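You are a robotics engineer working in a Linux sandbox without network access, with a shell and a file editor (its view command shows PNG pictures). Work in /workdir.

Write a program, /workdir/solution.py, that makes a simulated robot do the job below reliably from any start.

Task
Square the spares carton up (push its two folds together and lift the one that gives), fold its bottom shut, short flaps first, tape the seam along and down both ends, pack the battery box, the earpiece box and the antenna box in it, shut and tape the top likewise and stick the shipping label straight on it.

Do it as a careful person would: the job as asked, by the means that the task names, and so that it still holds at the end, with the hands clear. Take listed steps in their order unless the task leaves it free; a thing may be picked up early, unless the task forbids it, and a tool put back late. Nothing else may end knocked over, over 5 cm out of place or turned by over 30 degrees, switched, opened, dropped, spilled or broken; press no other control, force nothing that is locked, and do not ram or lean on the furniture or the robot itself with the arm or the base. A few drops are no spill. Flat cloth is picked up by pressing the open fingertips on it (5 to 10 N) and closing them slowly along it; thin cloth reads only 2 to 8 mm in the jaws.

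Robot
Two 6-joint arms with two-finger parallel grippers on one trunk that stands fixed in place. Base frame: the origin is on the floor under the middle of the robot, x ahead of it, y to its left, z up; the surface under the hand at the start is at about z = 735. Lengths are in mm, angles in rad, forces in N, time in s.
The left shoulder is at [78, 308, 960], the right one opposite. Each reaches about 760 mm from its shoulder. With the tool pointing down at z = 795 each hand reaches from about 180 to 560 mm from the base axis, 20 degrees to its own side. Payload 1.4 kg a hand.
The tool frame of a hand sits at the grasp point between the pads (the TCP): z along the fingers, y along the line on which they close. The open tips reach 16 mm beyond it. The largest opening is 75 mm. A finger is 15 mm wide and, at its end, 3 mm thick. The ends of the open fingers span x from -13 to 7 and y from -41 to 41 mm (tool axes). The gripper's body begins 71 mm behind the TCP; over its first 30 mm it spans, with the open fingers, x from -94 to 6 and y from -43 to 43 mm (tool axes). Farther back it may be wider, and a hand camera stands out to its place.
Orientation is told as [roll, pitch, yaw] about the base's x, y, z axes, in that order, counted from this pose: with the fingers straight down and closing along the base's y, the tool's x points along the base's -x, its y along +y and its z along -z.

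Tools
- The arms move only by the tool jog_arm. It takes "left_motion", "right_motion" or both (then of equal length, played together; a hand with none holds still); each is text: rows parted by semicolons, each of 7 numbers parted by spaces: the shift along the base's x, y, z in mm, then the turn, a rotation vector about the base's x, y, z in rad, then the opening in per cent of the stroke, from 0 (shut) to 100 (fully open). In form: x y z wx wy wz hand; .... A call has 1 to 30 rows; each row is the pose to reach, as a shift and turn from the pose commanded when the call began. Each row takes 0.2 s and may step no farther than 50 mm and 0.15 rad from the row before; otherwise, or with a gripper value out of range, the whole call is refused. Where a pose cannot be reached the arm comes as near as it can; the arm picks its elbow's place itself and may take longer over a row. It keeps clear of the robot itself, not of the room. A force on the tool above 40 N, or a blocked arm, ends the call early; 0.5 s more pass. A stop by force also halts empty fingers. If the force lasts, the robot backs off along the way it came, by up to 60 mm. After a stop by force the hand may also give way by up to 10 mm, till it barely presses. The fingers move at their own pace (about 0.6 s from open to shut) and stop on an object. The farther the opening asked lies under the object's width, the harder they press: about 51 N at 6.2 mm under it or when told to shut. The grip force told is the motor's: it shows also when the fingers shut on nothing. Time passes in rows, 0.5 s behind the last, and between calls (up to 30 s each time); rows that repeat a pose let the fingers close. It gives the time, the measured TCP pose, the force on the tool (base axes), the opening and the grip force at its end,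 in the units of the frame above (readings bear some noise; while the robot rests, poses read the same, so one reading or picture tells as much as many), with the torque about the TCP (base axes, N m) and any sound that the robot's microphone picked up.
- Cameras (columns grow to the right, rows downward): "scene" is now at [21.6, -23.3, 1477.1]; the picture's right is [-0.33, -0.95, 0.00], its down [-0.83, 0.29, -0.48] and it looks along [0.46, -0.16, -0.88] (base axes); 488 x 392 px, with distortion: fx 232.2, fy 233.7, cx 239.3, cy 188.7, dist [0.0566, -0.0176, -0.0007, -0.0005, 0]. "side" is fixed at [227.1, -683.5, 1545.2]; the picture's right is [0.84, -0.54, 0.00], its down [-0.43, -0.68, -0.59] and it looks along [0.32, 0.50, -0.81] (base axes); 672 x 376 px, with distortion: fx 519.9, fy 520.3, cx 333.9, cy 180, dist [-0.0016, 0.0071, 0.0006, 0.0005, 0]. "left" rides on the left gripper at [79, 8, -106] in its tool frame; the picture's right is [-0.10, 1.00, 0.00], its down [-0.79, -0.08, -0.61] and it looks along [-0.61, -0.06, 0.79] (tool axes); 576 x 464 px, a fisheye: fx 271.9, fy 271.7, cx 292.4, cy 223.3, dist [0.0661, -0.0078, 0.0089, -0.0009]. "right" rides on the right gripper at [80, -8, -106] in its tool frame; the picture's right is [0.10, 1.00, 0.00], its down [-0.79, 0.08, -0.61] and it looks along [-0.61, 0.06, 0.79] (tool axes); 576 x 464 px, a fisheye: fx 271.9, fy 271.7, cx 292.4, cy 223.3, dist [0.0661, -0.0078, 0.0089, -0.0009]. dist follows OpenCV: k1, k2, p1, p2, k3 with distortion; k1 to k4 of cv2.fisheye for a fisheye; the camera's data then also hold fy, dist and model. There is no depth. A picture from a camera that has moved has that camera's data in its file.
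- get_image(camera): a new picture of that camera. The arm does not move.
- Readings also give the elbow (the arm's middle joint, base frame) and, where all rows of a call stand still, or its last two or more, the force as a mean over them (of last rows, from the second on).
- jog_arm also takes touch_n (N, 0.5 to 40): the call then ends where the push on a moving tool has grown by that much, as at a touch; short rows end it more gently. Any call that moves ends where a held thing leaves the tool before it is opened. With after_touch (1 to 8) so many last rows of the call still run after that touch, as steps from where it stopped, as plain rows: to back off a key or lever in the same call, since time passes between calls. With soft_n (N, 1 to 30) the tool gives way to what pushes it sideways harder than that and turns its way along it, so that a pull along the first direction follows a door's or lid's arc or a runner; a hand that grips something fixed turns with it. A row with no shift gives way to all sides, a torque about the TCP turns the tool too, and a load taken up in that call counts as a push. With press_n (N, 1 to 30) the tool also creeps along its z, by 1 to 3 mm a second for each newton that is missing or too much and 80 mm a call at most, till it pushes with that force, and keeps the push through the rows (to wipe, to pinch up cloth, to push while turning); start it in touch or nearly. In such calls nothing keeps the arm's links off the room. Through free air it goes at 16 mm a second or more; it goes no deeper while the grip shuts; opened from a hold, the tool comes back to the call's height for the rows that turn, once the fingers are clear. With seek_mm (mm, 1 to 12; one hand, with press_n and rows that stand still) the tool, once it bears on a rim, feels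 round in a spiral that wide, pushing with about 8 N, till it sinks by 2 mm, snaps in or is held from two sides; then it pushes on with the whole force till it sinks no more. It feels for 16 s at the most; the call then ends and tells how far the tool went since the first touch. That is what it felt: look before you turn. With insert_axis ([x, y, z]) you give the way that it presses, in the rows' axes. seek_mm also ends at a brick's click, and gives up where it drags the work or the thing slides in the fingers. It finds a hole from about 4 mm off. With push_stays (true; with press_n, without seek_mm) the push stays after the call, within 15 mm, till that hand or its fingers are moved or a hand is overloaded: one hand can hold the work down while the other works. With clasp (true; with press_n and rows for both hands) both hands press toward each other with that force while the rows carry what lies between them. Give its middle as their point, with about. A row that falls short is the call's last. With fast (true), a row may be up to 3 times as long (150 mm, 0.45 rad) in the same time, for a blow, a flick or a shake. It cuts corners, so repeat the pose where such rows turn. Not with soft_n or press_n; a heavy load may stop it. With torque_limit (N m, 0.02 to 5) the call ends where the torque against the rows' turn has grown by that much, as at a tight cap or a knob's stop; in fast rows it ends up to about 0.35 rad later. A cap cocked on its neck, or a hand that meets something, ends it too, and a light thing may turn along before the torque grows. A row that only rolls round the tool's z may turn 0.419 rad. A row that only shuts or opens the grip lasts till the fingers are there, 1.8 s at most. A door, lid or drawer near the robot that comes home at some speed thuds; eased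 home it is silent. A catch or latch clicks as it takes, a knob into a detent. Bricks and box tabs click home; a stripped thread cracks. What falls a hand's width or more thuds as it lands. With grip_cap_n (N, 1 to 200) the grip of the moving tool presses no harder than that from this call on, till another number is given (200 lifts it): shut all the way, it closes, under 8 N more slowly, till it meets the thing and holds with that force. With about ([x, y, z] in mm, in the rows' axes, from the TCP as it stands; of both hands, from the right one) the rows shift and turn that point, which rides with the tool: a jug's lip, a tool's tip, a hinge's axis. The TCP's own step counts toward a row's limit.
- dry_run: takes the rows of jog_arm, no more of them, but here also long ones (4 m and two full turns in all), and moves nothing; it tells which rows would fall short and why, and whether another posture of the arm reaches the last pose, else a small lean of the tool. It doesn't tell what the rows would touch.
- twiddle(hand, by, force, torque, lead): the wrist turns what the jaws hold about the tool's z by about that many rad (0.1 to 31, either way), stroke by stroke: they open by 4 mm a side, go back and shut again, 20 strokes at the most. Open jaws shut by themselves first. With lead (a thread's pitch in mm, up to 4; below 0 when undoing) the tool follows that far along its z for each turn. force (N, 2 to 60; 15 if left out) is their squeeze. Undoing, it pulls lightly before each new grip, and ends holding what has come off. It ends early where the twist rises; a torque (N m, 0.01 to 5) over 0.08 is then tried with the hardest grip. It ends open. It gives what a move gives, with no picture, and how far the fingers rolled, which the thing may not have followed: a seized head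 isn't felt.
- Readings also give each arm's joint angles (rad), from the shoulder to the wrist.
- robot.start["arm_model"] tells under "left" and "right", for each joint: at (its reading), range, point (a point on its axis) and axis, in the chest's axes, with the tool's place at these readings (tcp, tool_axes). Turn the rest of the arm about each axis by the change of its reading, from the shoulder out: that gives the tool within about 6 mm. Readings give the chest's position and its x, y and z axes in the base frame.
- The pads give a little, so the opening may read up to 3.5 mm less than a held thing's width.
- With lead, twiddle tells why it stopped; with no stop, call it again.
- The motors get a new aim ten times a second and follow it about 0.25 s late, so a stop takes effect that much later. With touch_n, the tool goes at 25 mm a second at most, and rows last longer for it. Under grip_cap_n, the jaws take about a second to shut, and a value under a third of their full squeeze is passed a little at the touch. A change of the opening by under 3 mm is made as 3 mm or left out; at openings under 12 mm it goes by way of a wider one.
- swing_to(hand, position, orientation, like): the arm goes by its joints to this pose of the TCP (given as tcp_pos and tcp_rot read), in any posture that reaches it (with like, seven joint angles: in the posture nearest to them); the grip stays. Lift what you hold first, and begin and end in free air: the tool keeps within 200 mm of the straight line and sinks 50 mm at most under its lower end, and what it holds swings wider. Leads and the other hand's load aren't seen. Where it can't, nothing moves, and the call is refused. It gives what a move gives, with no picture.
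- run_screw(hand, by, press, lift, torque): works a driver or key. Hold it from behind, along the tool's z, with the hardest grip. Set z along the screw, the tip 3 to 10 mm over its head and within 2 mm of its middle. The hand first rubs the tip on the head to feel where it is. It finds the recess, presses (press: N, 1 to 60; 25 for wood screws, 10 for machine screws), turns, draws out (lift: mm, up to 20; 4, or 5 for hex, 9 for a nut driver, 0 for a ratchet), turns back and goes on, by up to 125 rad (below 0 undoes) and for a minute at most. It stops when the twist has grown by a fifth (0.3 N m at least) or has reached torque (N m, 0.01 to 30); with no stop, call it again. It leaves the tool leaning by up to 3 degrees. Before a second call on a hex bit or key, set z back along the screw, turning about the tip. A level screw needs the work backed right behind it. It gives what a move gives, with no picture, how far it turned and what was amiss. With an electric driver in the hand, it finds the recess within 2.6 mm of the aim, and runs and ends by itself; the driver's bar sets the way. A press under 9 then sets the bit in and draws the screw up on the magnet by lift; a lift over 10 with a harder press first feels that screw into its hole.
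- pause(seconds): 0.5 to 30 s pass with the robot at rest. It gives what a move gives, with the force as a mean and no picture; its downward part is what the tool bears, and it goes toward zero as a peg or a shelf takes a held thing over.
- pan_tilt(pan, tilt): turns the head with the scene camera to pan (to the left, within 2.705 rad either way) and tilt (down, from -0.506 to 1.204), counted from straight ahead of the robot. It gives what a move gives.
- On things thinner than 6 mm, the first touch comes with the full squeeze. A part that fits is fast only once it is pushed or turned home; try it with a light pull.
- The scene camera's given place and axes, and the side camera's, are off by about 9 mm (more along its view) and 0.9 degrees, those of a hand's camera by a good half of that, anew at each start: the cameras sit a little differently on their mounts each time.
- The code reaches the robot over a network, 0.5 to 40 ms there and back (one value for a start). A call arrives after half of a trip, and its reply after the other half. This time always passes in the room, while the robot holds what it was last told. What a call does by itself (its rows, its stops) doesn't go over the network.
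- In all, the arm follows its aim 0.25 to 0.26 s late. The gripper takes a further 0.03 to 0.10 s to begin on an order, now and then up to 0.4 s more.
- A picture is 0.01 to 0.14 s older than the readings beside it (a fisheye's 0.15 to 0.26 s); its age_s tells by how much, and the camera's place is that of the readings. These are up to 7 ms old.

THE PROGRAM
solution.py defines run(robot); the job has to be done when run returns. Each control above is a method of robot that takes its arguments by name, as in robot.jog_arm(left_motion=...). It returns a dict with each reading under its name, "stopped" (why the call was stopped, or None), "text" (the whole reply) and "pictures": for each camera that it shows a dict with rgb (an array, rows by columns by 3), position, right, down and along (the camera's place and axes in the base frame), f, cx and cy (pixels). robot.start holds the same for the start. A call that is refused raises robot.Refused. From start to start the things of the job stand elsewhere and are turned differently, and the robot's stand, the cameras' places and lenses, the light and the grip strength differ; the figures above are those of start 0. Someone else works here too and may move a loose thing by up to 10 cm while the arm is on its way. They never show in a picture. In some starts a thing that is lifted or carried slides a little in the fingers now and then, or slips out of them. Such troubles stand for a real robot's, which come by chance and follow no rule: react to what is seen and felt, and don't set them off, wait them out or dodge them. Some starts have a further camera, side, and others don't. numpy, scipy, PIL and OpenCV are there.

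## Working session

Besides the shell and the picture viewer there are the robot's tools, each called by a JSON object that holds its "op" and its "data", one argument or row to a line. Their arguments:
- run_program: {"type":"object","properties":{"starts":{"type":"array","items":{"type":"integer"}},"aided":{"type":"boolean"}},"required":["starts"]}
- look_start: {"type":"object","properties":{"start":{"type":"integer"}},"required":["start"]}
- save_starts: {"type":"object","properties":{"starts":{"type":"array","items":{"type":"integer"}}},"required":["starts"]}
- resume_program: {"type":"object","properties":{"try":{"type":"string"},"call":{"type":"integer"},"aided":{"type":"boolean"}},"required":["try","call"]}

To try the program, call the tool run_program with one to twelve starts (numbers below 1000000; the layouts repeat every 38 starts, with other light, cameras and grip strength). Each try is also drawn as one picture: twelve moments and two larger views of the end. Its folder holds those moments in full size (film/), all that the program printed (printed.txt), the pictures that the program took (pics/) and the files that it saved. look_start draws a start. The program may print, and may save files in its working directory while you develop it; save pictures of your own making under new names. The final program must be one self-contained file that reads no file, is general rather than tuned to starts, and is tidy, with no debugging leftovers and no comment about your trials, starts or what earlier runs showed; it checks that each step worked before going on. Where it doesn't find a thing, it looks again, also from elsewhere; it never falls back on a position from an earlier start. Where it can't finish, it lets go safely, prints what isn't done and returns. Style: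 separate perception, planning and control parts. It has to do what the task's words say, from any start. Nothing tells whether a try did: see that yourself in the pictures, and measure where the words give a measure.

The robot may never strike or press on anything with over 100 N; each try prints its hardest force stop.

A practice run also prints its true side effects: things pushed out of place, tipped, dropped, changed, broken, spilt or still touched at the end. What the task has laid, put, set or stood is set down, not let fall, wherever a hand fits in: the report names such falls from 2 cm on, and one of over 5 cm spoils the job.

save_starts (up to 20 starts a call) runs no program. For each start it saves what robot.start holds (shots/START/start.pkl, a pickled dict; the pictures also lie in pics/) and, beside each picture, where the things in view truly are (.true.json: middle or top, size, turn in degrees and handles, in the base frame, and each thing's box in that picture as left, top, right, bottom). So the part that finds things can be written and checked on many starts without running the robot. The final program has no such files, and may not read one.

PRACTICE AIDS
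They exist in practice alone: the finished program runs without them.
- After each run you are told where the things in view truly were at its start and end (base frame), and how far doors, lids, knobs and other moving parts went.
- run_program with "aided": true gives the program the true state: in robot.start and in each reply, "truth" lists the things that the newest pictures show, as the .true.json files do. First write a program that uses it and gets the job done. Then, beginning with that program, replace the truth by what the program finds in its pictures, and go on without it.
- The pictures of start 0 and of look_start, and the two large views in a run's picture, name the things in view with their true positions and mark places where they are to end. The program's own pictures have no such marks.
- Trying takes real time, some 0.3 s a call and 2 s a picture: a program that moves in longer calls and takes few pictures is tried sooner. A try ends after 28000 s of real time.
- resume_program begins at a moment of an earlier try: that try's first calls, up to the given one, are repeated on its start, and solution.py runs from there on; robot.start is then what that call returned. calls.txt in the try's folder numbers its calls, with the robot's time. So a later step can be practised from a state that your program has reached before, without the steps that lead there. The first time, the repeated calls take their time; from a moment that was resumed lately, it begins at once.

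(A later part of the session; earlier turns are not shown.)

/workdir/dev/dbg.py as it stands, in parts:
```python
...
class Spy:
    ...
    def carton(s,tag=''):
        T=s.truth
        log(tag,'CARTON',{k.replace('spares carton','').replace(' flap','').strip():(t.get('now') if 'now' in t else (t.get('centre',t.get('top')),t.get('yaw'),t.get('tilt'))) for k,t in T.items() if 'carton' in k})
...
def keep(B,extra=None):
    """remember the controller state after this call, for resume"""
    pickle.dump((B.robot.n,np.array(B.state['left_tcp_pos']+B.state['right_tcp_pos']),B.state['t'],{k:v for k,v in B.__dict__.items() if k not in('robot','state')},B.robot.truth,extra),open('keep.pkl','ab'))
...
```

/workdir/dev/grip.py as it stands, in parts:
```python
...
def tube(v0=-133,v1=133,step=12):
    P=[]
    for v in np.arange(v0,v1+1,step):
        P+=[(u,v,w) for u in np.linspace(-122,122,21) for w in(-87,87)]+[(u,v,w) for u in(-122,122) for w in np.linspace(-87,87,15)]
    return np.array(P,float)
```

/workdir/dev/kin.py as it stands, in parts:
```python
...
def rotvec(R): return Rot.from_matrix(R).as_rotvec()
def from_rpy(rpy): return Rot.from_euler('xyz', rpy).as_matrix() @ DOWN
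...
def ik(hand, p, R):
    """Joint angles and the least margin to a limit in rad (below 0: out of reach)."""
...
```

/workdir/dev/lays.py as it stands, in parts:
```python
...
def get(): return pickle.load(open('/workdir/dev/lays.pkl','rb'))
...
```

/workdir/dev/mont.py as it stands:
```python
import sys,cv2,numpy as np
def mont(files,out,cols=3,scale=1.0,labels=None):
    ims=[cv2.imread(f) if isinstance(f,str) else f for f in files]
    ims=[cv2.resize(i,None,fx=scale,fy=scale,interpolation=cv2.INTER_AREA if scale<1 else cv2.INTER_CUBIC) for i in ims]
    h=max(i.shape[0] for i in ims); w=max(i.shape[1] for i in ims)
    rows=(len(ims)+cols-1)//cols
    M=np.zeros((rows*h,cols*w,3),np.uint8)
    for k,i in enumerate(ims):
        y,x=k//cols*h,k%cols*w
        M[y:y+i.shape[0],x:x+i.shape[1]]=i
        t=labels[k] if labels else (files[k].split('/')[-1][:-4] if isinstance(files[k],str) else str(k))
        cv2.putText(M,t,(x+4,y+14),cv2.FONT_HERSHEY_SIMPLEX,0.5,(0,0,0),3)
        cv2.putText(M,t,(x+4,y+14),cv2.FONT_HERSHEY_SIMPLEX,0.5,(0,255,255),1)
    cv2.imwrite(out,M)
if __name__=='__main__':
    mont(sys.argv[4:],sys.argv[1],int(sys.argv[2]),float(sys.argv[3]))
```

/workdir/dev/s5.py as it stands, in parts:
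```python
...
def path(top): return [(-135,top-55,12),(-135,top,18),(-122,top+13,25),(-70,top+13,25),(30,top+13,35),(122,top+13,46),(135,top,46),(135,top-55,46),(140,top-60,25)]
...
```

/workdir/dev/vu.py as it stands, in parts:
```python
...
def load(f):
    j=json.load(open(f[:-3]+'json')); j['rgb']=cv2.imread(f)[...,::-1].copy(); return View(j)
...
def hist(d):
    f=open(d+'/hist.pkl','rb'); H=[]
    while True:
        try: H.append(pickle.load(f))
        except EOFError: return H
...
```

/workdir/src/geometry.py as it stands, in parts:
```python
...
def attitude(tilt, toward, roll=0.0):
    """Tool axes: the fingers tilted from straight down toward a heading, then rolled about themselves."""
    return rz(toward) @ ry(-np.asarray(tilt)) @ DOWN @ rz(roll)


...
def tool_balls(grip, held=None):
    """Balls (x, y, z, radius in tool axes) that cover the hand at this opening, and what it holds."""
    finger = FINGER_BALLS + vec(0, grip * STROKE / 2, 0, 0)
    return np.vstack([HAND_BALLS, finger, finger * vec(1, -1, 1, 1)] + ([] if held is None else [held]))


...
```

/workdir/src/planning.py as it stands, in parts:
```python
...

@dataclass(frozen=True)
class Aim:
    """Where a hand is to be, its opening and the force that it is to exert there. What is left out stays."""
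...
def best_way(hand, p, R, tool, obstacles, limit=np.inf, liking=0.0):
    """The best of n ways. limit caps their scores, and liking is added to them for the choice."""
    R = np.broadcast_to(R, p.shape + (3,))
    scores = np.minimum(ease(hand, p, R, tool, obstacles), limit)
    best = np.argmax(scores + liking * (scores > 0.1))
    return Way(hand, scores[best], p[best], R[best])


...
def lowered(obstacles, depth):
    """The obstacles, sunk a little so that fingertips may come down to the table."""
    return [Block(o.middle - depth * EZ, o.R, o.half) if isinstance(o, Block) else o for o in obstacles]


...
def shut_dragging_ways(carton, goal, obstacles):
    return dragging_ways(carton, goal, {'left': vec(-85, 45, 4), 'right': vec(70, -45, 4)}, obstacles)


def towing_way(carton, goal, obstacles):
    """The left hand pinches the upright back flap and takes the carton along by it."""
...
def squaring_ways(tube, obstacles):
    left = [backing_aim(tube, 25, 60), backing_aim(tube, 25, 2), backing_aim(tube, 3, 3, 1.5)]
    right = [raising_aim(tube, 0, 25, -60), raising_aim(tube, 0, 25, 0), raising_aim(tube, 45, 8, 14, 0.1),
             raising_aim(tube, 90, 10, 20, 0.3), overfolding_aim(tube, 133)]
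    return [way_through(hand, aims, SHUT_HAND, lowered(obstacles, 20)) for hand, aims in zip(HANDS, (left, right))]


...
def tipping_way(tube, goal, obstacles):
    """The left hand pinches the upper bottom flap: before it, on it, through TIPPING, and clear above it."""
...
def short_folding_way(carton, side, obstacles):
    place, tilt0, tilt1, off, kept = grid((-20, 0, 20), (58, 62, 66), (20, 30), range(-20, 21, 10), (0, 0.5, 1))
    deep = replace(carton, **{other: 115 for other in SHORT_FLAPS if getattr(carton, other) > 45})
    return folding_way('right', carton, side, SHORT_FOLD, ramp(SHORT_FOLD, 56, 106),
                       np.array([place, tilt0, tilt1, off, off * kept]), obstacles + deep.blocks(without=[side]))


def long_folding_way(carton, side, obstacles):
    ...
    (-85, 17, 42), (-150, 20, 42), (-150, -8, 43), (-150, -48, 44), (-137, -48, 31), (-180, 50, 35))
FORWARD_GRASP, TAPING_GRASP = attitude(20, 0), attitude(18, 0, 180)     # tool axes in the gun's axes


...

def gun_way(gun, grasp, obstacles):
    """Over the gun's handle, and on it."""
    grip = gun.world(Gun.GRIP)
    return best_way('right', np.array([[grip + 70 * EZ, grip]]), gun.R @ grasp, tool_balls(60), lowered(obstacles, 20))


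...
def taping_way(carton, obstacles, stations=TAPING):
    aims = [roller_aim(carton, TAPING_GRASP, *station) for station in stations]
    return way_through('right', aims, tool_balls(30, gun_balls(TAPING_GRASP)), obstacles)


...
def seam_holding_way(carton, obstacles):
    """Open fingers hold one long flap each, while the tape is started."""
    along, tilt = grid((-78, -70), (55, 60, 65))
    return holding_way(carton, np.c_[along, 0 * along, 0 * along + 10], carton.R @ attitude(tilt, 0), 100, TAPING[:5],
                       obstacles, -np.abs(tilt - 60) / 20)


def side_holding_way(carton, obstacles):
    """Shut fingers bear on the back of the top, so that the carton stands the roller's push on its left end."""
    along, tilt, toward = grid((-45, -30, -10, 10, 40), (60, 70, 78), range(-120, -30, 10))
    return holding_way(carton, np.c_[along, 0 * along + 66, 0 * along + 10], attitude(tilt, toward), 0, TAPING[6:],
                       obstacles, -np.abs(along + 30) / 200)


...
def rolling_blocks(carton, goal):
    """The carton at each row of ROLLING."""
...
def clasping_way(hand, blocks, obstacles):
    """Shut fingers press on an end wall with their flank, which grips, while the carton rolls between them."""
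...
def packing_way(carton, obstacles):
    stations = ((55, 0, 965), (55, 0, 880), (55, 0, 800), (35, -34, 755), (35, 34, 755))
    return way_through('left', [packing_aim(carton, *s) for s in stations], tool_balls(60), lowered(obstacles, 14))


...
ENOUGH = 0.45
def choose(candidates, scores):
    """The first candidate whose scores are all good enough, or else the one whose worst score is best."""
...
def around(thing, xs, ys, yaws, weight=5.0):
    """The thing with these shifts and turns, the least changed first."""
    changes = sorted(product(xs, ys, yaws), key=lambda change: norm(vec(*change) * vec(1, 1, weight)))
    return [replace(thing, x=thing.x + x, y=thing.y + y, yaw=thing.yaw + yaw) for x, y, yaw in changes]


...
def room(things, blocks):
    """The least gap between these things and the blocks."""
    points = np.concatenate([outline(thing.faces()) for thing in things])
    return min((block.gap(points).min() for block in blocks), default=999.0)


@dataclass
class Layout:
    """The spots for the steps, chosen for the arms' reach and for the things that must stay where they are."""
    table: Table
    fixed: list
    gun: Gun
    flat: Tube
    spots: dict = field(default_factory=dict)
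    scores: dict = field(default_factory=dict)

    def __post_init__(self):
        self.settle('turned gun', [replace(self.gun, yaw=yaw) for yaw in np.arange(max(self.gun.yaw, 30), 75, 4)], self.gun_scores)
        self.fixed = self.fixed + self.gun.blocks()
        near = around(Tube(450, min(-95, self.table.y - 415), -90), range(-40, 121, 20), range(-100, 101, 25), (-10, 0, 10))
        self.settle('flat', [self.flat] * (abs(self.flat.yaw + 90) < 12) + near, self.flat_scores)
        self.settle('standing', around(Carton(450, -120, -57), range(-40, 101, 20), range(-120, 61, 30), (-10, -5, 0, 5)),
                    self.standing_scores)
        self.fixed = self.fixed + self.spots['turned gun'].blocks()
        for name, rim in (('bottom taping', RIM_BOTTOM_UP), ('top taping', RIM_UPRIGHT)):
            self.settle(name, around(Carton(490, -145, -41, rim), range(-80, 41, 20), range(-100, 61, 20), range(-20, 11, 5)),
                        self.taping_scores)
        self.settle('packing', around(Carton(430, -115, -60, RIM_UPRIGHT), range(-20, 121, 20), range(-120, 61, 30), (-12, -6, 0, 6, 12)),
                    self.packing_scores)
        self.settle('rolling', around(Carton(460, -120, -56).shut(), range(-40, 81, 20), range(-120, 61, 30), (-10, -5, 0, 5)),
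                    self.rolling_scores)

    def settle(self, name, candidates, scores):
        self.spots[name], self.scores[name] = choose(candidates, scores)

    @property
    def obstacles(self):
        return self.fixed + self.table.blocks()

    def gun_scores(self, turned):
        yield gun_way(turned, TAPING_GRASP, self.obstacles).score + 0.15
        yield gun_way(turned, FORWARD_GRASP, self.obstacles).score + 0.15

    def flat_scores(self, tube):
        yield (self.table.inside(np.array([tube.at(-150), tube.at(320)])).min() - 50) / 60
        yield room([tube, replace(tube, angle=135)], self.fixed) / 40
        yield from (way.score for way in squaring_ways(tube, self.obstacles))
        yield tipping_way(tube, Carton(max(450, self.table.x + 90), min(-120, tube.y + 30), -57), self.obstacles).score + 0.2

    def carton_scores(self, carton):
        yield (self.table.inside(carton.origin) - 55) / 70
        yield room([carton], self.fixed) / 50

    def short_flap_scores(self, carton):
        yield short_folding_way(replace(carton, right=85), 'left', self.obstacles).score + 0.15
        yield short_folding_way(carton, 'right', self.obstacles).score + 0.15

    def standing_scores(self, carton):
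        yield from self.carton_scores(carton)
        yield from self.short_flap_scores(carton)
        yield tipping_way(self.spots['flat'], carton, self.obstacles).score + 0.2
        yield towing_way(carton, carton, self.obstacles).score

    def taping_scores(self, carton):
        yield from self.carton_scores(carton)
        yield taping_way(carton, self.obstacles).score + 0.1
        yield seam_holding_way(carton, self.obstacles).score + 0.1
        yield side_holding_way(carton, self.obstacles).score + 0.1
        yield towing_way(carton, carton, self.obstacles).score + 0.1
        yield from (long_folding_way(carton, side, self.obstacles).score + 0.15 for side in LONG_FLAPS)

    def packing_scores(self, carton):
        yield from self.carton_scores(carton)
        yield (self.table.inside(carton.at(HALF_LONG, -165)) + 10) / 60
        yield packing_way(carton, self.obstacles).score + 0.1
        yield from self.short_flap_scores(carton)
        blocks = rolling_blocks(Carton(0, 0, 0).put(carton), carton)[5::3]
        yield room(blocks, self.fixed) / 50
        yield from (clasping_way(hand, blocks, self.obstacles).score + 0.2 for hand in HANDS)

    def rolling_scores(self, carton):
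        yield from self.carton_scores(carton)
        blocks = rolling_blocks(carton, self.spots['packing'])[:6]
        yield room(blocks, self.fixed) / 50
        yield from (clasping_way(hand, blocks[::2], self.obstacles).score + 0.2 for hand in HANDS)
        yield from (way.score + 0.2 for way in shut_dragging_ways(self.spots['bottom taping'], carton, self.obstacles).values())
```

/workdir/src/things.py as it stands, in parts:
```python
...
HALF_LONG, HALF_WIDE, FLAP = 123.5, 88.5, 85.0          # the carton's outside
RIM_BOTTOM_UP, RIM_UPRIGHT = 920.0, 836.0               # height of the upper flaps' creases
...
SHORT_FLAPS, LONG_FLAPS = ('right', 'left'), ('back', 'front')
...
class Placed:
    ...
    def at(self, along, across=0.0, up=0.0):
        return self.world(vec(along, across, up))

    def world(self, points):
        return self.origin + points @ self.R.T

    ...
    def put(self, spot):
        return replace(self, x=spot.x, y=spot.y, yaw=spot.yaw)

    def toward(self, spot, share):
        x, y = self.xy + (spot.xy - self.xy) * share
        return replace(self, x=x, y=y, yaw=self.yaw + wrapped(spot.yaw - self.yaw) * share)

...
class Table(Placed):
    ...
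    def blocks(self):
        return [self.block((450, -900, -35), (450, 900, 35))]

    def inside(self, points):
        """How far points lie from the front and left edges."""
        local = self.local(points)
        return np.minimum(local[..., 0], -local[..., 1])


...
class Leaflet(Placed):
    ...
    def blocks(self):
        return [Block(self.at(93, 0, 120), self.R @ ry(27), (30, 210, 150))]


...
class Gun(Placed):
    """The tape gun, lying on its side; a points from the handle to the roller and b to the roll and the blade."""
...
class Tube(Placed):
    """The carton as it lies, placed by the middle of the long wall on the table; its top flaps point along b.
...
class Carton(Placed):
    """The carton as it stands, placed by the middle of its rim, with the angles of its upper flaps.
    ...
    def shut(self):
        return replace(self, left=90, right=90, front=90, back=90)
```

View /workdir/start0/pics/000_scene.png

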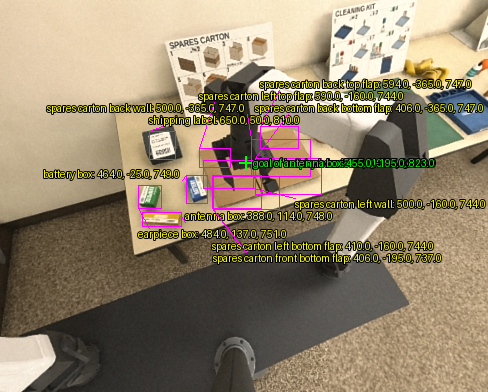

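```bash
cd /workdir && python3 -c "
import sys; sys.path[:0]=['dev']
from lays import *
for i,l in get().items():
    f=lambda t:'%d,%d,%d'%(t.x,t.y,t.yaw)
    print(i,'T%d,%d'%(l['table'].x,l['table'].y),'lf',f(l['leaflet']),'fd',f(l['feeder']),'gun',f(l['gun']),'fl',f(l['flat']),'bx',*[f(b) for b in l['boxes']])
"
```

```text
0 T300,220 lf 770,-277,0 fd 650,50,0 gun 514,-616,10 fl 500,-195,-90 bx 464,-25,2 484,137,156 388,114,-113
1 T300,270 lf 770,-227,0 fd 673,112,19 gun 514,-566,10 fl 523,-138,-118 bx 393,47,164 531,100,120 410,171,145
2 T300,220 lf 770,-277,0 fd 665,59,2 gun 514,-616,10 fl 469,-236,-99 bx 399,-10,-22 375,135,-84 530,-31,-146
3 T400,220 lf 870,-277,0 fd 776,73,18 gun 614,-616,10 fl 537,-185,-95 bx 631,-2,3 654,159,-179 502,131,165
4 T250,370 lf 720,-127,0 fd 558,172,26 gun 467,-423,14 fl 378,-79,-73 bx 313,308,-88 397,179,120 423,290,-28
5 T250,270 lf 720,-227,0 fd 600,100,0 gun 464,-566,10 fl 450,-145,-90 bx 317,175,-114 499,41,-142 459,160,20
6 T300,220 lf 770,-277,0 fd 679,94,1 gun 514,-616,10 fl 471,-204,-91 bx 416,49,176 546,-18,176 567,146,-29
7 T300,270 lf 770,-227,0 fd 688,81,-19 gun 514,-566,10 fl 516,-115,-98 bx 405,62,-1 508,115,-28 386,197,42
8 T250,220 lf 720,-277,0 fd 600,50,0 gun 464,-616,10 fl 450,-195,-90 bx 331,51,-3 438,29,89 401,153,-157
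9 T250,320 lf 720,-177,0 fd 639,116,16 gun 494,-480,19 fl 425,-102,-66 bx 307,153,-84 514,145,52 501,250,180
10 T300,270 lf 770,-227,0 fd 650,100,0 gun 514,-566,10 fl 500,-145,-90 bx 395,60,0 520,89,39 380,157,-27
11 T300,220 lf 770,-277,0 fd 636,9,2 gun 514,-616,10 fl 474,-201,-92 bx 440,-18,174 542,96,19 455,97,-101
12 T250,220 lf 720,-277,0 fd 603,3,-5 gun 447,-609,6 fl 461,-180,-105 bx 496,35,48 590,124,93 365,77,159
13 T300,220 lf 770,-277,0 fd 654,-9,-15 gun 595,-555,9 fl 488,-232,-110 bx 403,66,146 523,9,-160 650,102,-4
14 T250,320 lf 720,-177,0 fd 600,150,0 gun 464,-516,10 fl 450,-95,-90 bx 361,78,-26 301,179,46 401,253,-83
15 T250,370 lf 720,-127,0 fd 592,280,-15 gun 464,-466,10 fl 408,-106,-5 bx 398,149,-104 457,266,28 347,303,59
16 T250,320 lf 720,-177,0 fd 638,123,20 gun 464,-516,10 fl 371,-128,-64 bx 467,142,-66 465,250,-78 334,143,19
17 T250,270 lf 720,-227,0 fd 628,126,29 gun 513,-513,18 fl 443,-152,-105 bx 332,86,-59 467,72,-9 459,176,-180
18 T350,170 lf 820,-327,0 fd 718,52,17 gun 564,-666,10 fl 515,-261,-92 bx 454,-61,-18 604,-65,-56 442,84,110
19 T200,270 lf 670,-227,0 fd 576,100,21 gun 414,-566,10 fl 421,-137,-84 bx 276,40,-165 465,57,20 415,178,-32
20 T300,270 lf 770,-227,0 fd 577,85,-12 gun 514,-566,10 fl 418,-141,-83 bx 487,196,176 365,75,65 625,212,32
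21 T250,220 lf 660,-222,3 fd 626,75,4 gun 515,-600,15 fl 405,-264,-59 bx 372,123,168 294,-25,-20 491,-24,107
22 T250,220 lf 720,-277,0 fd 634,22,-14 gun 464,-616,10 fl 389,-172,-84 bx 391,19,104 530,144,-97 401,154,104
23 T200,320 lf 670,-177,0 fd 550,150,0 gun 414,-516,10 fl 400,-95,-90 bx 295,110,0 443,87,-73 368,259,5
24 T250,220 lf 720,-277,0 fd 600,50,0 gun 464,-616,10 fl 450,-195,-90 bx 461,121,-107 509,-30,95 310,107,128
25 T250,220 lf 676,-207,6 fd 594,106,-4 gun 486,-557,4 fl 384,-200,-78 bx 434,163,146 438,7,-88 310,36,-66
26 T300,220 lf 770,-277,0 fd 650,50,0 gun 514,-616,10 fl 500,-195,-90 bx 347,57,64 548,-11,-172 541,149,157
27 T200,220 lf 670,-277,0 fd 550,50,0 gun 414,-616,10 fl 400,-195,-90 bx 413,-3,-147 492,173,6 275,130,-44
28 T250,320 lf 720,-177,0 fd 645,165,-28 gun 464,-516,10 fl 432,-117,-75 bx 319,130,-111 474,83,-88 442,235,-121
29 T300,320 lf 770,-177,0 fd 672,184,29 gun 514,-516,10 fl 474,-96,-81 bx 420,120,82 531,117,64 405,250,76
30 T250,270 lf 720,-227,0 fd 608,64,-13 gun 464,-566,10 fl 378,-159,-68 bx 296,178,-69 503,56,-156 541,182,-9
31 T400,270 lf 870,-227,0 fd 727,145,9 gun 614,-566,10 fl 511,-139,-90 bx 592,181,49 577,54,-124 447,90,91
32 T300,320 lf 770,-177,0 fd 674,203,-14 gun 514,-516,10 fl 455,-82,-75 bx 412,124,-50 558,122,125 470,230,18
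33 T300,170 lf 770,-327,0 fd 650,0,0 gun 514,-666,10 fl 500,-245,-90 bx 371,110,52 551,-76,65 493,76,120
34 T300,220 lf 770,-277,0 fd 611,47,24 gun 514,-616,10 fl 447,-221,-91 bx 378,4,106 489,42,53 380,157,142
35 T250,320 lf 720,-177,0 fd 641,160,-16 gun 464,-516,10 fl 360,-89,-82 bx 339,114,107 393,228,94 500,185,65
36 T250,270 lf 720,-227,0 fd 598,159,-5 gun 464,-566,10 fl 421,-185,-78 bx 314,139,-75 420,17,-120 461,172,36
37 T200,320 lf 670,-177,0 fd 602,131,-18 gun 414,-516,10 fl 340,-128,-86 bx 299,106,27 467,172,49 343,222,-161
```

```bash
cd /workdir && cat > /tmp/t2.py <<'E'
import sys,time; sys.path[:0]=['/workdir/dev']
from lays import *
L=get()
for i in (14,4,27,23):
    l=L[i]; Y=Layout.__new__(Layout); Y.table=l['table']; Y.fixed=l['leaflet'].blocks()+l['feeder'].blocks()+l['gun'].blocks()
    for t in (l['flat'],Tube(450,-95,-90),Tube(430,-120,-90),Tube(400,-150,-90),Tube(400,-150,-80),Tube(450,-150,-100),Tube(450,-200,-90),Tube(400,-95,-70)):
        print(i,'%d,%d,%d'%(t.x,t.y,t.yaw),np.round(list(Y.flat_scores(t)),2).tolist())
E
python3 /tmp/t2.py
```

```text
14 450,-95,-90 [2.5, 0.03, 0.47, 0.85, 0.9]
14 450,-95,-90 [2.5, 0.03, 0.47, 0.85, 0.9]
14 430,-120,-90 [2.17, 0.36, 0.72, 0.3, 0.7]
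14 400,-150,-90 [1.67, 0.14, 0.72, 0.31, 0.32]
14 400,-150,-80 [1.23, 0.6, 0.72, -0.57, 0.06]
14 450,-150,-100 [1.57, -0.11, 0.14, 0.43, 1.05]
14 450,-200,-90 [2.5, -0.32, 0.69, -0.84, 0.88]
14 400,-95,-70 [0.81, 1.71, 0.72, 0.81, 0.06]
4 378,-79,-73 [0.57, 0.17, 0.72, -0.87, 0.06]
4 450,-95,-90 [2.5, -0.32, -0.41, -0.84, 0.9]
4 430,-120,-90 [2.17, -0.32, 0.68, -0.38, 0.7]
4 400,-150,-90 [1.67, -0.32, 0.72, -0.44, 0.32]
4 400,-150,-80 [1.23, -0.32, 0.72, -0.61, 0.06]
4 450,-150,-100 [1.57, -0.32, 0.08, -0.62, 1.05]
4 450,-200,-90 [2.5, -0.32, 0.69, 0.67, 0.88]
4 400,-95,-70 [0.81, -0.32, 0.72, -1.23, 0.06]
27 400,-195,-90 [2.5, 0.03, 0.47, 0.85, 0.34]
27 450,-95,-90 [1.92, -0.92, -1.03, 0.85, 0.9]
27 430,-120,-90 [2.33, -0.92, -0.65, 0.85, 0.7]
27 400,-150,-90 [2.5, -0.48, 0.47, 0.85, 0.32]
27 400,-150,-80 [2.07, 0.1, 0.72, 0.85, 0.06]
27 450,-150,-100 [2.41, -0.28, -1.14, 0.85, 1.05]
27 450,-200,-90 [3.33, 0.03, -1.13, 0.5, 0.88]
27 400,-95,-70 [1.64, 0.14, 0.72, 0.81, 0.06]
23 400,-95,-90 [2.5, 0.03, 0.47, 0.85, 0.33]
23 450,-95,-90 [3.33, 0.03, -1.13, 0.67, 0.9]
23 430,-120,-90 [3.0, 0.36, -0.65, -0.07, 0.7]
23 400,-150,-90 [2.5, 0.14, 0.69, -0.73, 0.32]
23 400,-150,-80 [2.07, 0.38, 0.72, -0.81, 0.06]
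23 450,-150,-100 [2.41, -0.09, -0.2, -0.58, 1.05]
23 450,-200,-90 [3.33, -0.32, 0.54, -1.23, 0.88]
23 400,-95,-70 [1.64, 0.93, 0.72, 0.81, 0.06]
```

```bash
cd /workdir && ls runs/075*/ runs/075*/pics | head -40; python3 dev/mont.py v/a.png 2 2 shots/21/pics/000_scene.png shots/13/pics/000_scene.png shots/4/pics/000_scene.png shots/3/pics/000_scene.png
```

```text
runs/075_start14/:
calls.txt
film
film.png
hist.pkl
keep.pkl
log.txt
pics
printed.txt
solution.py

runs/075_start14/pics:
664_side.json
664_side.png
667_side.json
667_side.png
669_side.json
669_side.png
671_side.json
671_side.png
673_side.json
673_side.png
675_side.json
675_side.png
677_side.json
677_side.png
678_scene.json
678_scene.png
681_side.json
681_side.png
683_side.json
683_side.png
685_side.json
685_side.png
687_side.json
687_side.png
689_side.json
689_side.png
691_side.json
691_side.png
```

View /workdir/v/a.png

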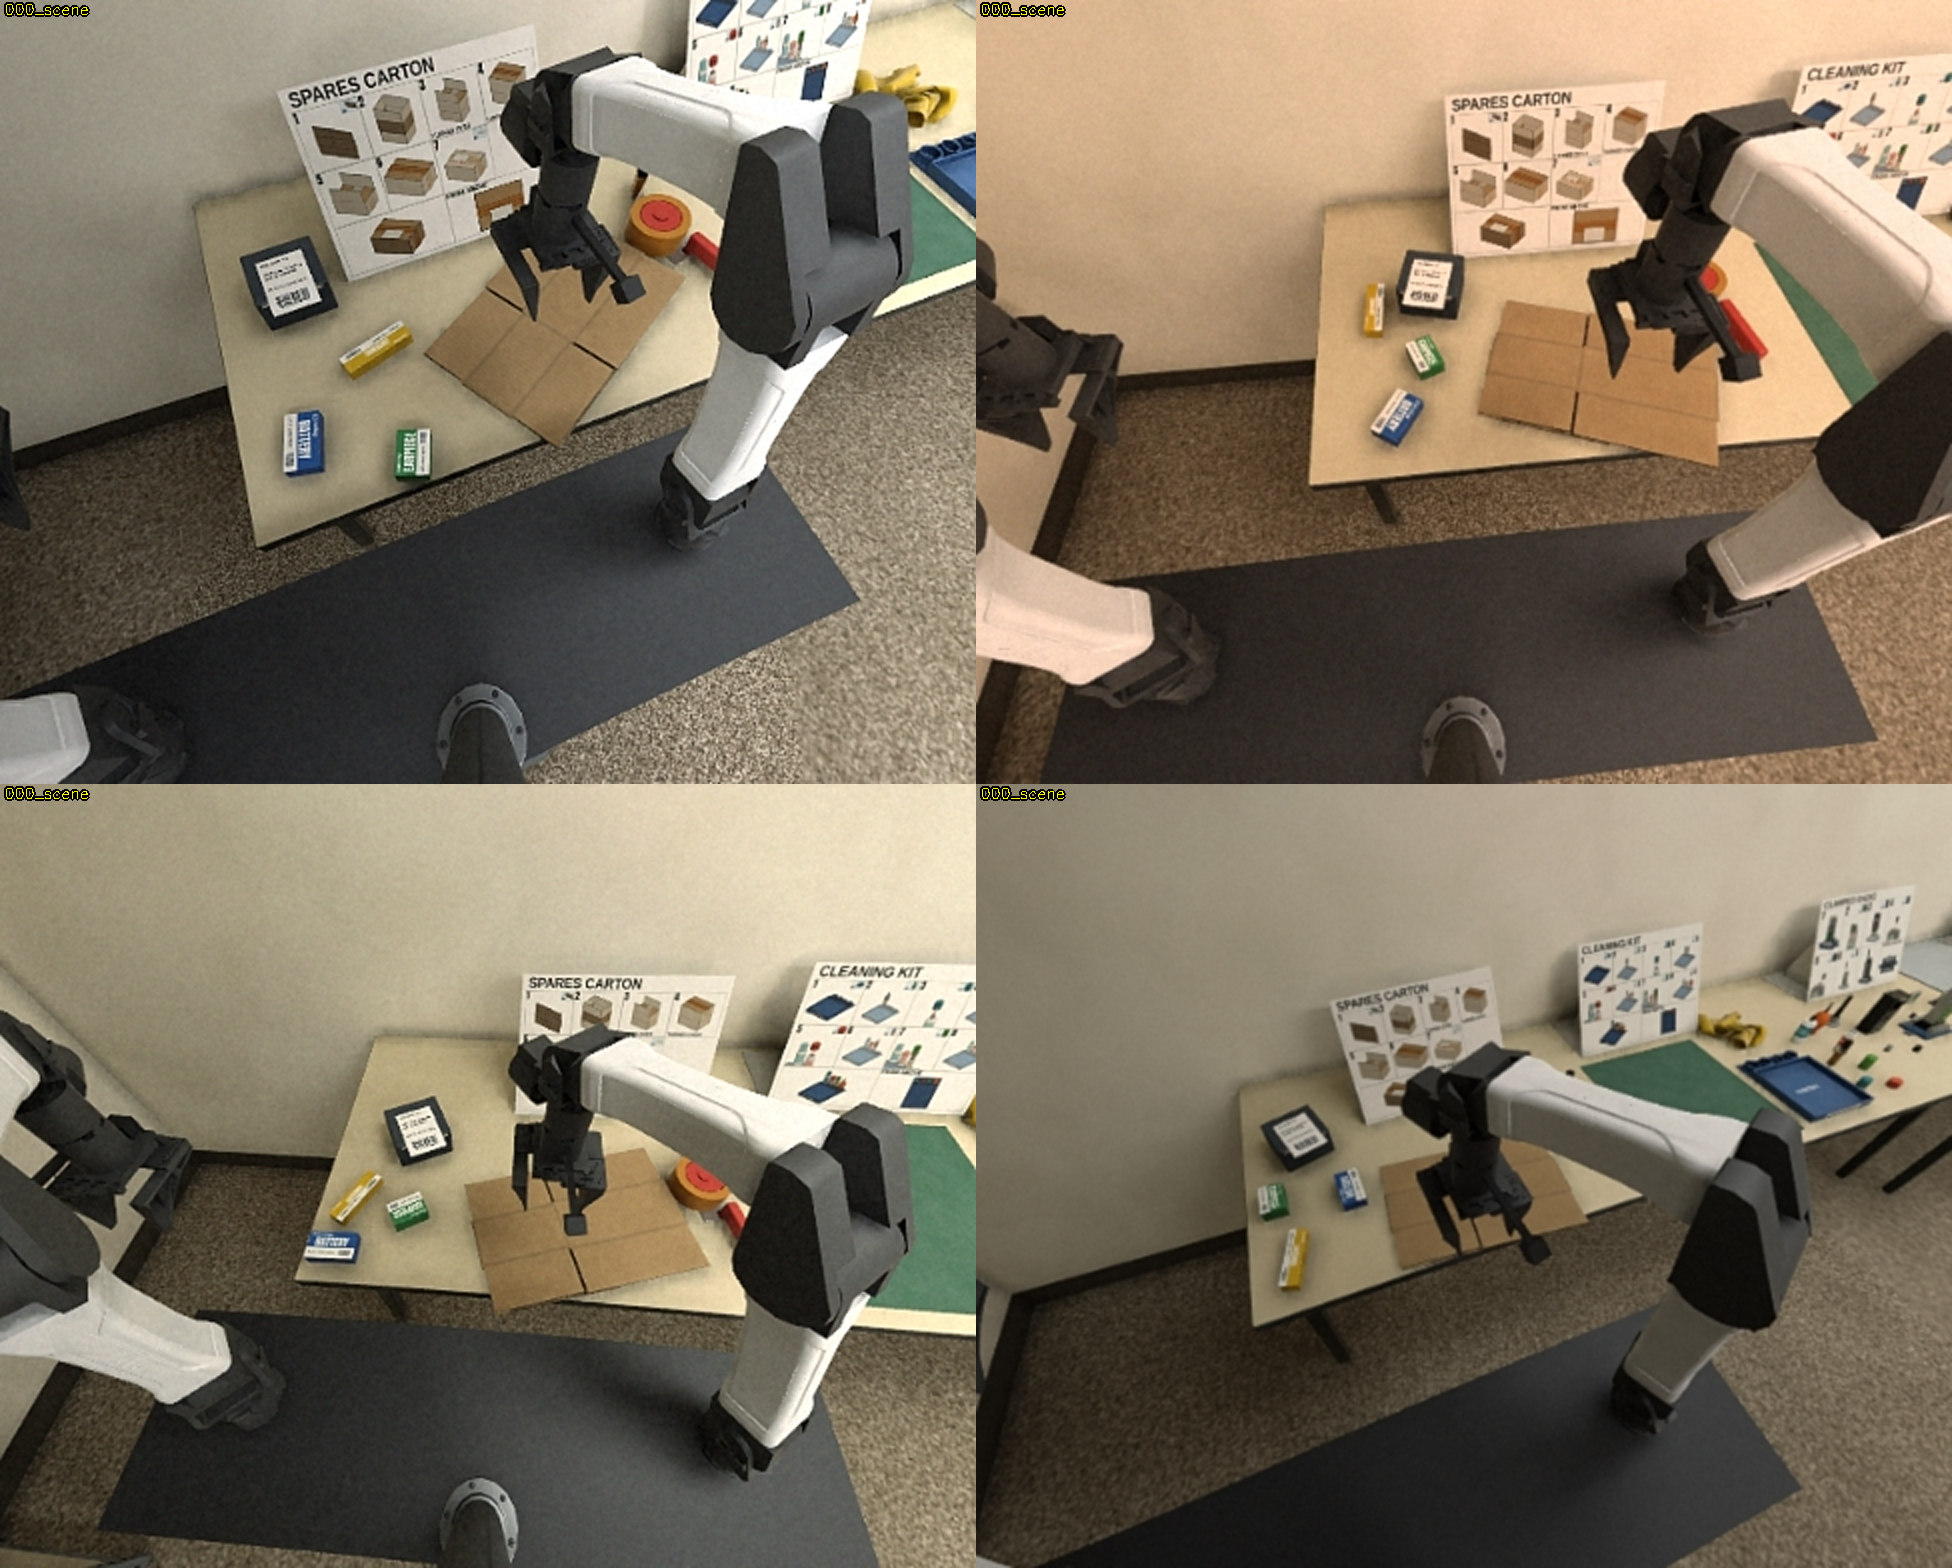

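```bash
cd /workdir && cat > /tmp/t3.py <<'E'
import sys,glob,pickle; sys.path[:0]=['/workdir/dev']
from vu import *
import ctl
from kin import *
E={'left':[],'right':[]}
for d in sorted(glob.glob('runs/0[4-7]*')):
    try: H={n:(name,kw,r) for n,name,kw,r in hist(d)}; f=open(d+'/keep.pkl','rb')
    except Exception as e: continue
    while True:
        try: k=pickle.load(f)
        except EOFError: break
        name,kw,r=H.get(k[0],(0,0,0))
        if name!='jog_arm' or r['stopped']: continue
        for h in E:
            if h+'_motion' in kw and not np.any(k[3]['aim'][h].push) and k[3]['load'][h][0]==0 and r[h+'_width']>20:
                p,R=k[3]['cmd'][h]; pm=np.array(r[h+'_tcp_pos']); Rm=from_rpy(r[h+'_tcp_rot'])
                E[h].append(np.r_[pm-p,np.degrees(rotvec(Rm@R.T)),np.degrees(ik(h,pm,Rm)[0]-ik(h,p,R)[0])])
for h in E:
    e=np.array(E[h]); print(h,len(e)); print(' med',np.median(e,0)); print(' p10',np.percentile(e,10,axis=0)); print(' p90',np.percentile(e,90,axis=0))
for i in range(0,12):
    st=pickle.load(open(f'shots/{i}/start.pkl','rb')); print(i,[st[k] for k in('left_tcp_pos','left_tcp_rot','right_tcp_pos','right_tcp_rot')])
E
python3 /tmp/t3.py; python3 - <<'E'
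import sys; sys.path[:0]=['/workdir/dev']
from vu import *
H=hist('/workdir/runs/070_start14')
for n,name,kw,r in H:
    if name=='jog_arm': print(r['text']); print(list(r)); break
E
```

```text
left 64
 med [ 0.1  0.3  0.8 -0.  -0.   0.   0.  -0.1 -0.1  0.   0.   0. ]
 p10 [-1.6 -1.8 -3.7 -0.4 -0.3 -0.3 -0.1 -0.4 -0.5 -0.3 -0.3 -0.3]
 p90 [2.  2.2 3.5 0.3 0.4 0.3 0.2 0.4 0.5 0.7 0.3 0.2]
right 32
 med [ 0.3 -0.4  0.9 -0.1 -0.2  0.1  0.1 -0.1  0.1 -0.1  0.  -0.1]
 p10 [-1.4 -2.1 -4.1 -0.5 -0.4 -0.3 -0.2 -0.5 -0.4 -0.6 -0.1 -0.3]
 p90 [1.9 1.6 2.9 0.2 0.4 0.3 0.2 0.4 0.4 0.4 0.3 0.3]
0 [[282.5, 427.4, 996.5], [0.01, 0.005, -0.002], [296.4, -154.1, 987.7], [0.002, 0.003, -0.004]]
1 [[359.0, 162.6, 950.2], [-0.005, 0.005, 0.002], [306.8, -125.8, 949.9], [-0.002, 0.014, 0.0]]
2 [[325.9, 68.9, 951.1], [-0.003, 0.001, -0.003], [292.7, -264.5, 1008.7], [0.003, 0.002, -0.002]]
3 [[347.7, 492.7, 950.1], [0.012, 0.0, 0.002], [289.8, -164.9, 999.0], [0.002, 0.002, 0.0]]
4 [[235.9, 490.3, 985.0], [0.011, -0.002, -0.002], [323.3, -83.0, 950.5], [-0.002, -0.002, 0.004]]
5 [[356.9, 167.3, 950.3], [-0.005, 0.002, 0.0], [309.8, -122.5, 950.4], [0.005, 0.002, 0.0]]
6 [[287.7, 430.1, 949.3], [0.012, -0.002, 0.002], [337.8, -203.2, 971.4], [0.004, 0.004, 0.0]]
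7 [[297.1, 152.8, 976.7], [0.004, 0.0, 0.0], [359.7, -161.6, 950.3], [0.005, 0.002, 0.0]]
8 [[320.4, 90.5, 950.7], [-0.005, 0.002, -0.002], [307.9, -246.4, 998.8], [0.005, 0.002, -0.002]]
9 [[258.8, 468.4, 987.0], [0.012, -0.002, 0.002], [350.7, -179.2, 950.1], [0.004, 0.005, 0.0]]
10 [[365.3, 156.3, 952.2], [-0.005, -0.018, 0.0], [355.9, -171.6, 950.2], [0.007, -0.003, 0.0]]
11 [[288.4, 422.5, 1007.2], [0.013, -0.001, 0.002], [338.1, -201.7, 949.9], [0.002, 0.009, -0.001]]
t: 603.9
left_tcp_pos: [457.9, 15.8, 950.6]
left_tcp_rot: [0.002, -0.958, -1.031]
left_wrist_force: [4.5, -0.6, 0.8]
left_torque: [0.02, 0.12, 0.0]
left_width: 46.2
left_grip_force: 0.1
left_joint angles: [0.506, 0.286, 0.0, 1.866, 0.099, 1.15, -0.321]
left_elbow: [143.1, 253.9, 1213.0]
right_tcp_pos: [420.7, -419.3, 979.5]
right_tcp_rot: [0.005, -0.611, 0.0]
right_wrist_force: [1.2, -0.8, 0.0]
right_torque: [0.04, 0.02, 0.03]
right_width: 0.0
right_grip_force: 39.3
right_joint angles: [-0.379, 0.049, 0.0, 1.843, 0.675, 1.351, -0.316]
right_elbow: [90.9, -312.0, 1224.0]
left joints allow a turn about the tool's z of: [1.745, -2.443]
chest position: [-0.1, -0.0, 960.0]
chest axes: [[1.0, 0.0, 0.0], [0.0, 1.0, 0.0], [0.0, 0.0, 1.0]]
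head pan, tilt: [0.056, 1.037]
['stopped', 'text', 't', 'left_tcp_pos', 'left_tcp_rot', 'left_wrist_force', 'left_torque', 'left_width', 'left_grip_force', 'left_joint angles', 'left_elbow', 'right_tcp_pos', 'right_tcp_rot', 'right_wrist_force', 'right_torque', 'right_width', 'right_grip_force', 'right_joint angles', 'right_elbow', "left joints allow a turn about the tool's z of", 'chest position', 'chest axes', 'head pan, tilt', 'truth']
```

```bash
cd /workdir && python3 - <<'E'
import re
s=open('src/planning.py').read()
# gun carrying
s=s.replace('''FORWARD_GRASP, TAPING_GRASP = attitude(20, 0), attitude(18, 0, 180)     # tool axes in the gun's axes
''','''TAPING_GRASP = attitude(18, 0, 180)                     # tool axes in the gun's axes
''')
s=s.replace('''def gun_way(gun, grasp, obstacles):
    """Over the gun's handle, and on it."""
    grip = gun.world(Gun.GRIP)
    return best_way('right', np.array([[grip + 70 * EZ, grip]]), gun.R @ grasp, tool_balls(60), lowered(obstacles, 20))
''','''def gun_way(gun, obstacles):
    """Over the gun's handle and on it, in the grasp for taping."""
    grip = gun.world(Gun.GRIP)
    return best_way('right', np.array([[grip + 70 * EZ, grip]]), gun.R @ TAPING_GRASP, tool_balls(60),
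                    lowered(obstacles, 20))


def gun_moving_way(gun, goal, obstacles):
    """Over the gun's handle, on it, a little above the table to the goal, down, and up again."""
    tilts = vec(20, 28, 36, 44)
    stations = [(gun.toward(goal, share), up) for share, up in
                ((0, 70), (0, 0), (0, 25), (0.5, 25), (1, 25), (1, 0), (1, 70))]
    p = np.array([[there.world(Gun.GRIP) + up * EZ for there, up in stations]] * len(tilts))
    R = np.stack([there.R @ attitude(tilts, 0) for there, _ in stations], 1)
    return best_way('right', p, R, tool_balls(60), lowered(obstacles, 20), 0.5, -tilts / 200)
''')
a=s.index('@dataclass\nclass Layout')
s=s[:a]+'''class Layout:
    """The spots for the steps, chosen for the arms' reach and for the things that must stay where they are."""

    def __init__(self, table, fixed, gun, flat):
        self.table, self.fixed, self.home, self.start = table, fixed, gun, flat
        self.scores = {}
        aside = Gun(table.x + 170, table.y - 890, 42)
        self.gun = self.settle(around(aside, range(-60, 181, 20), range(-20, 181, 20), (-6, 0, 8, 16)), self.gun_scores)
        self.fixed = fixed + self.gun.blocks()
        near = around(Tube(450, min(-110, table.y - 440), -90), range(-60, 121, 20), range(-100, 101, 20), (-10, 0, 10))
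        self.flat = self.settle([flat] * (abs(flat.yaw + 90) < 12) + near, self.flat_scores)
        shifts = range(-40, 121, 20), range(-120, 61, 30)
        self.standing = self.settle(around(Carton(450, -120, -57), *shifts, (-10, -5, 0, 5)), self.standing_scores)
        self.packing = self.settle(around(Carton(430, -115, -60, RIM_UPRIGHT), *shifts, (-12, -6, 0, 6, 12)),
                                   self.packing_scores)
        self.taping = {rim: self.settle(around(Carton(490, -145, -41, rim), range(-80, 41, 20), range(-100, 61, 20),
                                               range(-20, 11, 5)), self.taping_scores)
                       for rim in (RIM_BOTTOM_UP, RIM_UPRIGHT)}
        self.rolling = self.settle(around(Carton(460, -120, -56).shut(), *shifts, (-10, -5, 0, 5)), self.rolling_scores)

    def settle(self, candidates, scores):
        spot, self.scores[scores.__name__ + str(len(self.scores))] = choose(candidates, scores)
        return spot

    @property
    def obstacles(self):
        return self.fixed + self.table.blocks()

    def gun_scores(self, gun):
        yield (self.table.inside(gun.at(*Gun.BALANCE)) - 70) / 60
        yield room([self.home.toward(gun, share) for share in (0.5, 1)], self.fixed) / 40
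        yield room([gun], self.start.blocks()) / 40
        yield gun_way(gun, self.obstacles).score + 0.1
        yield gun_moving_way(gun, gun, self.obstacles).score + 0.1
        yield gun_moving_way(self.home, gun, self.obstacles).score + 0.35

    def flat_scores(self, tube):
        yield (self.table.inside(np.array([tube.at(-150), tube.at(320)])).min() - 50) / 60
        yield room([tube, replace(tube, angle=135)], self.fixed) / 40
        yield from (way.score for way in squaring_ways(tube, self.obstacles))
        standing = Carton(max(450, self.table.x + 90), min(-120, tube.y + 30), -57)
        yield tipping_way(tube, standing, self.obstacles).score + 0.2

    def carton_scores(self, carton):
        yield (self.table.inside(carton.origin) - 55) / 70
        yield room([carton], self.fixed) / 50

    def short_flap_scores(self, carton):
        yield short_folding_way(replace(carton, right=85), 'left', self.obstacles).score + 0.15
        yield short_folding_way(carton, 'right', self.obstacles).score + 0.15

    def standing_scores(self, carton):
        yield from self.carton_scores(carton)
        yield from self.short_flap_scores(carton)
        yield tipping_way(self.flat, carton, self.obstacles).score + 0.2
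        yield towing_way(carton, carton, self.obstacles).score

    def taping_scores(self, carton):
        yield from self.carton_scores(carton)
        yield room([carton], self.home.blocks()) / 50
        yield taping_way(carton, self.obstacles).score + 0.1
        yield seam_holding_way(carton, self.obstacles).score + 0.1
        yield side_holding_way(carton, self.obstacles).score + 0.1
        yield towing_way(carton, carton, self.obstacles).score + 0.1
        yield from (long_folding_way(carton, side, self.obstacles).score + 0.15 for side in LONG_FLAPS)

    def packing_scores(self, carton):
        yield from self.carton_scores(carton)
        yield (self.table.inside(carton.at(HALF_LONG, -165)) + 10) / 60
        yield packing_way(carton, self.obstacles).score + 0.1
        yield from self.short_flap_scores(carton)
        blocks = rolling_blocks(Carton(0, 0, 0).put(carton), carton)[5::3]
        yield room(blocks, self.fixed) / 50
        yield from (clasping_way(hand, blocks, self.obstacles).score + 0.2 for hand in HANDS)

    def rolling_scores(self, carton):
        yield from self.carton_scores(carton)
        blocks = rolling_blocks(carton, self.packing)[:6]
        yield room(blocks, self.fixed) / 50
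        yield from (clasping_way(hand, blocks[::2], self.obstacles).score + 0.2 for hand in HANDS)
        ways = shut_dragging_ways(self.taping[RIM_BOTTOM_UP], carton, self.obstacles)
        yield from (way.score + 0.2 for way in ways.values())
'''
open('src/planning.py','w').write(s)
E
cat > /tmp/t.py <<'E'
import sys,time; sys.path[:0]=['/workdir/dev']
from lays import *
L=get(); out={}
for i in map(int,sys.argv[1:]):
    l=L[i]; t0=time.time(); Y=Layout(l['table'],l['leaflet'].blocks()+l['feeder'].blocks(),l['gun'],l['flat']); pickle.dump(Y,open('/tmp/Y%d.pkl'%i,'wb'))
    S=[Y.gun,Y.flat,Y.standing,Y.packing,*Y.taping.values(),Y.rolling]
    print('%2d T%d,%d'%(i,l['table'].x,l['table'].y),*['%s%d,%d,%d%s'%(k[:2],s.x,s.y,s.yaw,'' if v>=ENOUGH else '(%.2f)'%v) for (k,v),s in zip(Y.scores.items(),S)],'%.0fs'%(time.time()-t0),flush=True)
E
export OMP_NUM_THREADS=1 OPENBLAS_NUM_THREADS=1; (python3 /tmp/t.py $(seq 0 2 37) > /tmp/o1 &  python3 /tmp/t.py $(seq 1 2 37) > /tmp/o2; wait); sort -n /tmp/o1 /tmp/o2
```

```text
 0 T300,220 gu430,-630,36 fl450,-180,-90 st450,-120,-57 pa430,-115,-60 ta490,-145,-41 ta490,-145,-41 ro460,-120,-56 1s
 1 T300,270 gu450,-600,42 fl430,-170,-90 st450,-120,-57 pa430,-115,-60 ta490,-145,-41 ta490,-145,-41 ro460,-120,-56 2s
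 2 T300,220 gu430,-630,36 fl450,-180,-90 st450,-120,-57 pa430,-115,-60 ta490,-145,-41 ta490,-145,-41 ro460,-120,-56 1s
 3 T400,220 gu510,-570,36(0.40) fl490,-140,-90 st490,-120,-57 pa490,-55,-54 ta490,-145,-41 ta490,-145,-41 ro500,-120,-56 6s
 4 T250,370 gu420,-520,42 fl430,-110,-80(0.43) st450,-120,-57 pa430,-115,-60 ta490,-145,-41 ta490,-145,-41 ro460,-120,-56 2s
 5 T250,270 gu420,-620,42 fl430,-170,-80 st450,-120,-57 pa430,-115,-60 ta490,-145,-41 ta490,-145,-41 ro460,-120,-56 1s
 6 T300,220 gu430,-630,36 fl450,-180,-90 st450,-120,-57 pa430,-115,-60 ta490,-145,-41 ta490,-145,-41 ro460,-120,-56 1s
 7 T300,270 gu450,-600,42 fl430,-170,-90 st450,-120,-57 pa430,-115,-60 ta490,-145,-41 ta490,-145,-41 ro460,-120,-56 2s
 8 T250,220 gu400,-650,36 fl430,-220,-80 st450,-120,-57 pa430,-115,-60 ta490,-145,-41 ta490,-145,-41 ro460,-120,-56 1s
 9 T250,320 gu420,-570,42 fl450,-120,-90 st450,-120,-57 pa430,-115,-60 ta490,-145,-41 ta490,-145,-41 ro460,-120,-56 1s
10 T300,270 gu450,-600,42 fl430,-170,-90 st450,-120,-57 pa430,-115,-60 ta490,-145,-41 ta490,-145,-41 ro460,-120,-56 2s
11 T300,220 gu430,-630,36 fl430,-180,-90 st450,-120,-57 pa430,-115,-60 ta490,-145,-41 ta490,-145,-41 ro460,-120,-56 2s
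12 T250,220 gu400,-650,36 fl430,-220,-80 st450,-120,-57 pa430,-115,-60 ta490,-145,-41 ta490,-145,-41 ro460,-120,-56 1s
13 T300,220 gu430,-630,36 fl450,-180,-90 st450,-120,-57 pa430,-115,-60 ta490,-145,-41 ta490,-145,-41 ro460,-120,-56 1s
14 T250,320 gu420,-570,42 fl430,-120,-80 st450,-120,-57 pa430,-115,-60 ta490,-145,-41 ta490,-145,-41 ro460,-120,-56 2s
15 T250,370 gu420,-520,42 fl470,-110,-90 st450,-120,-57 pa430,-115,-60 ta490,-145,-41 ta490,-145,-41 ro460,-120,-56 1s
16 T250,320 gu420,-570,42 fl450,-120,-90 st450,-120,-57 pa430,-115,-60 ta490,-145,-41 ta490,-145,-41 ro460,-120,-56 1s
17 T250,270 gu420,-620,42 fl450,-170,-90 st450,-120,-57 pa430,-115,-60 ta490,-145,-41 ta490,-145,-41 ro460,-120,-56 1s
18 T350,170 gu460,-640,36(-0.12) fl450,-210,-90 st450,-120,-57 pa450,-85,-60 ta490,-145,-41 ta490,-145,-41 ro460,-120,-56 2s
19 T200,270 gu370,-620,42 fl430,-190,-90 st450,-120,-57 pa430,-115,-60 ta490,-145,-41 ta490,-145,-41 ro460,-120,-56 1s
20 T300,270 gu450,-600,42 fl410,-190,-90(0.45) st450,-120,-57 pa430,-115,-60 ta490,-145,-41 ta490,-145,-41 ro460,-120,-56 1s
21 T250,220 gu360,-650,42(0.43) fl430,-220,-90 st450,-120,-57 pa430,-115,-60 ta470,-145,-41 ta470,-145,-41 ro460,-120,-56 2s
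22 T250,220 gu400,-650,36 fl430,-200,-90 st450,-120,-57 pa430,-115,-60 ta490,-145,-41 ta490,-145,-41 ro460,-120,-56 2s
23 T200,320 gu370,-570,42 fl430,-140,-80(0.34) st450,-120,-57 pa430,-115,-60 ta490,-145,-41 ta490,-145,-41 ro460,-120,-56 1s
24 T250,220 gu400,-650,36 fl430,-220,-80 st450,-120,-57 pa430,-115,-60 ta490,-145,-41 ta490,-145,-41 ro460,-120,-56 2s
25 T250,220 gu400,-650,36 fl450,-220,-90 st450,-120,-57 pa430,-115,-60 ta490,-145,-41 ta490,-145,-41 ro460,-120,-56 1s
26 T300,220 gu430,-630,36 fl450,-180,-90 st450,-120,-57 pa430,-115,-60 ta490,-145,-41 ta490,-145,-41 ro460,-120,-56 2s
27 T200,220 gu350,-650,42 fl390,-220,-90(0.31) st450,-120,-57(0.33) pa430,-115,-60 ta490,-145,-41 ta490,-145,-41 ro460,-120,-56 10s
28 T250,320 gu420,-570,42 fl450,-120,-90 st450,-120,-57 pa430,-115,-60 ta490,-145,-41 ta490,-145,-41 ro460,-120,-56 2s
29 T300,320 gu470,-570,42 fl474,-96,-81 st450,-120,-57 pa430,-115,-60 ta490,-145,-41 ta490,-145,-41 ro460,-120,-56 1s
30 T250,270 gu420,-620,42 fl430,-170,-80 st450,-120,-57 pa430,-115,-60 ta490,-145,-41 ta490,-145,-41 ro460,-120,-56 1s
31 T400,270 gu510,-580,36 fl490,-150,-90 st490,-120,-57 pa490,-55,-54 ta490,-145,-41 ta490,-145,-41 ro500,-120,-56 3s
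32 T300,320 gu470,-570,42 fl450,-120,-90 st450,-120,-57 pa430,-115,-60 ta490,-145,-41 ta490,-145,-41 ro460,-120,-56 1s
33 T300,170 gu410,-640,36 fl450,-210,-90 st450,-120,-57 pa430,-115,-60 ta490,-145,-41 ta490,-145,-41 ro460,-120,-56 1s
34 T300,220 gu430,-630,36 fl430,-180,-90 st450,-120,-57 pa430,-115,-60 ta490,-145,-41 ta490,-145,-41 ro460,-120,-56 1s
35 T250,320 gu420,-570,42 fl450,-120,-90 st450,-120,-57 pa430,-115,-60 ta490,-145,-41 ta490,-145,-41 ro460,-120,-56 1s
36 T250,270 gu420,-620,42 fl450,-170,-90 st450,-120,-57 pa430,-115,-60 ta490,-145,-41 ta490,-145,-41 ro460,-120,-56 1s
37 T200,320 gu370,-570,42 fl430,-140,-90 st450,-120,-57 pa430,-115,-60 ta490,-145,-41 ta490,-145,-41 ro460,-120,-56 1s
```

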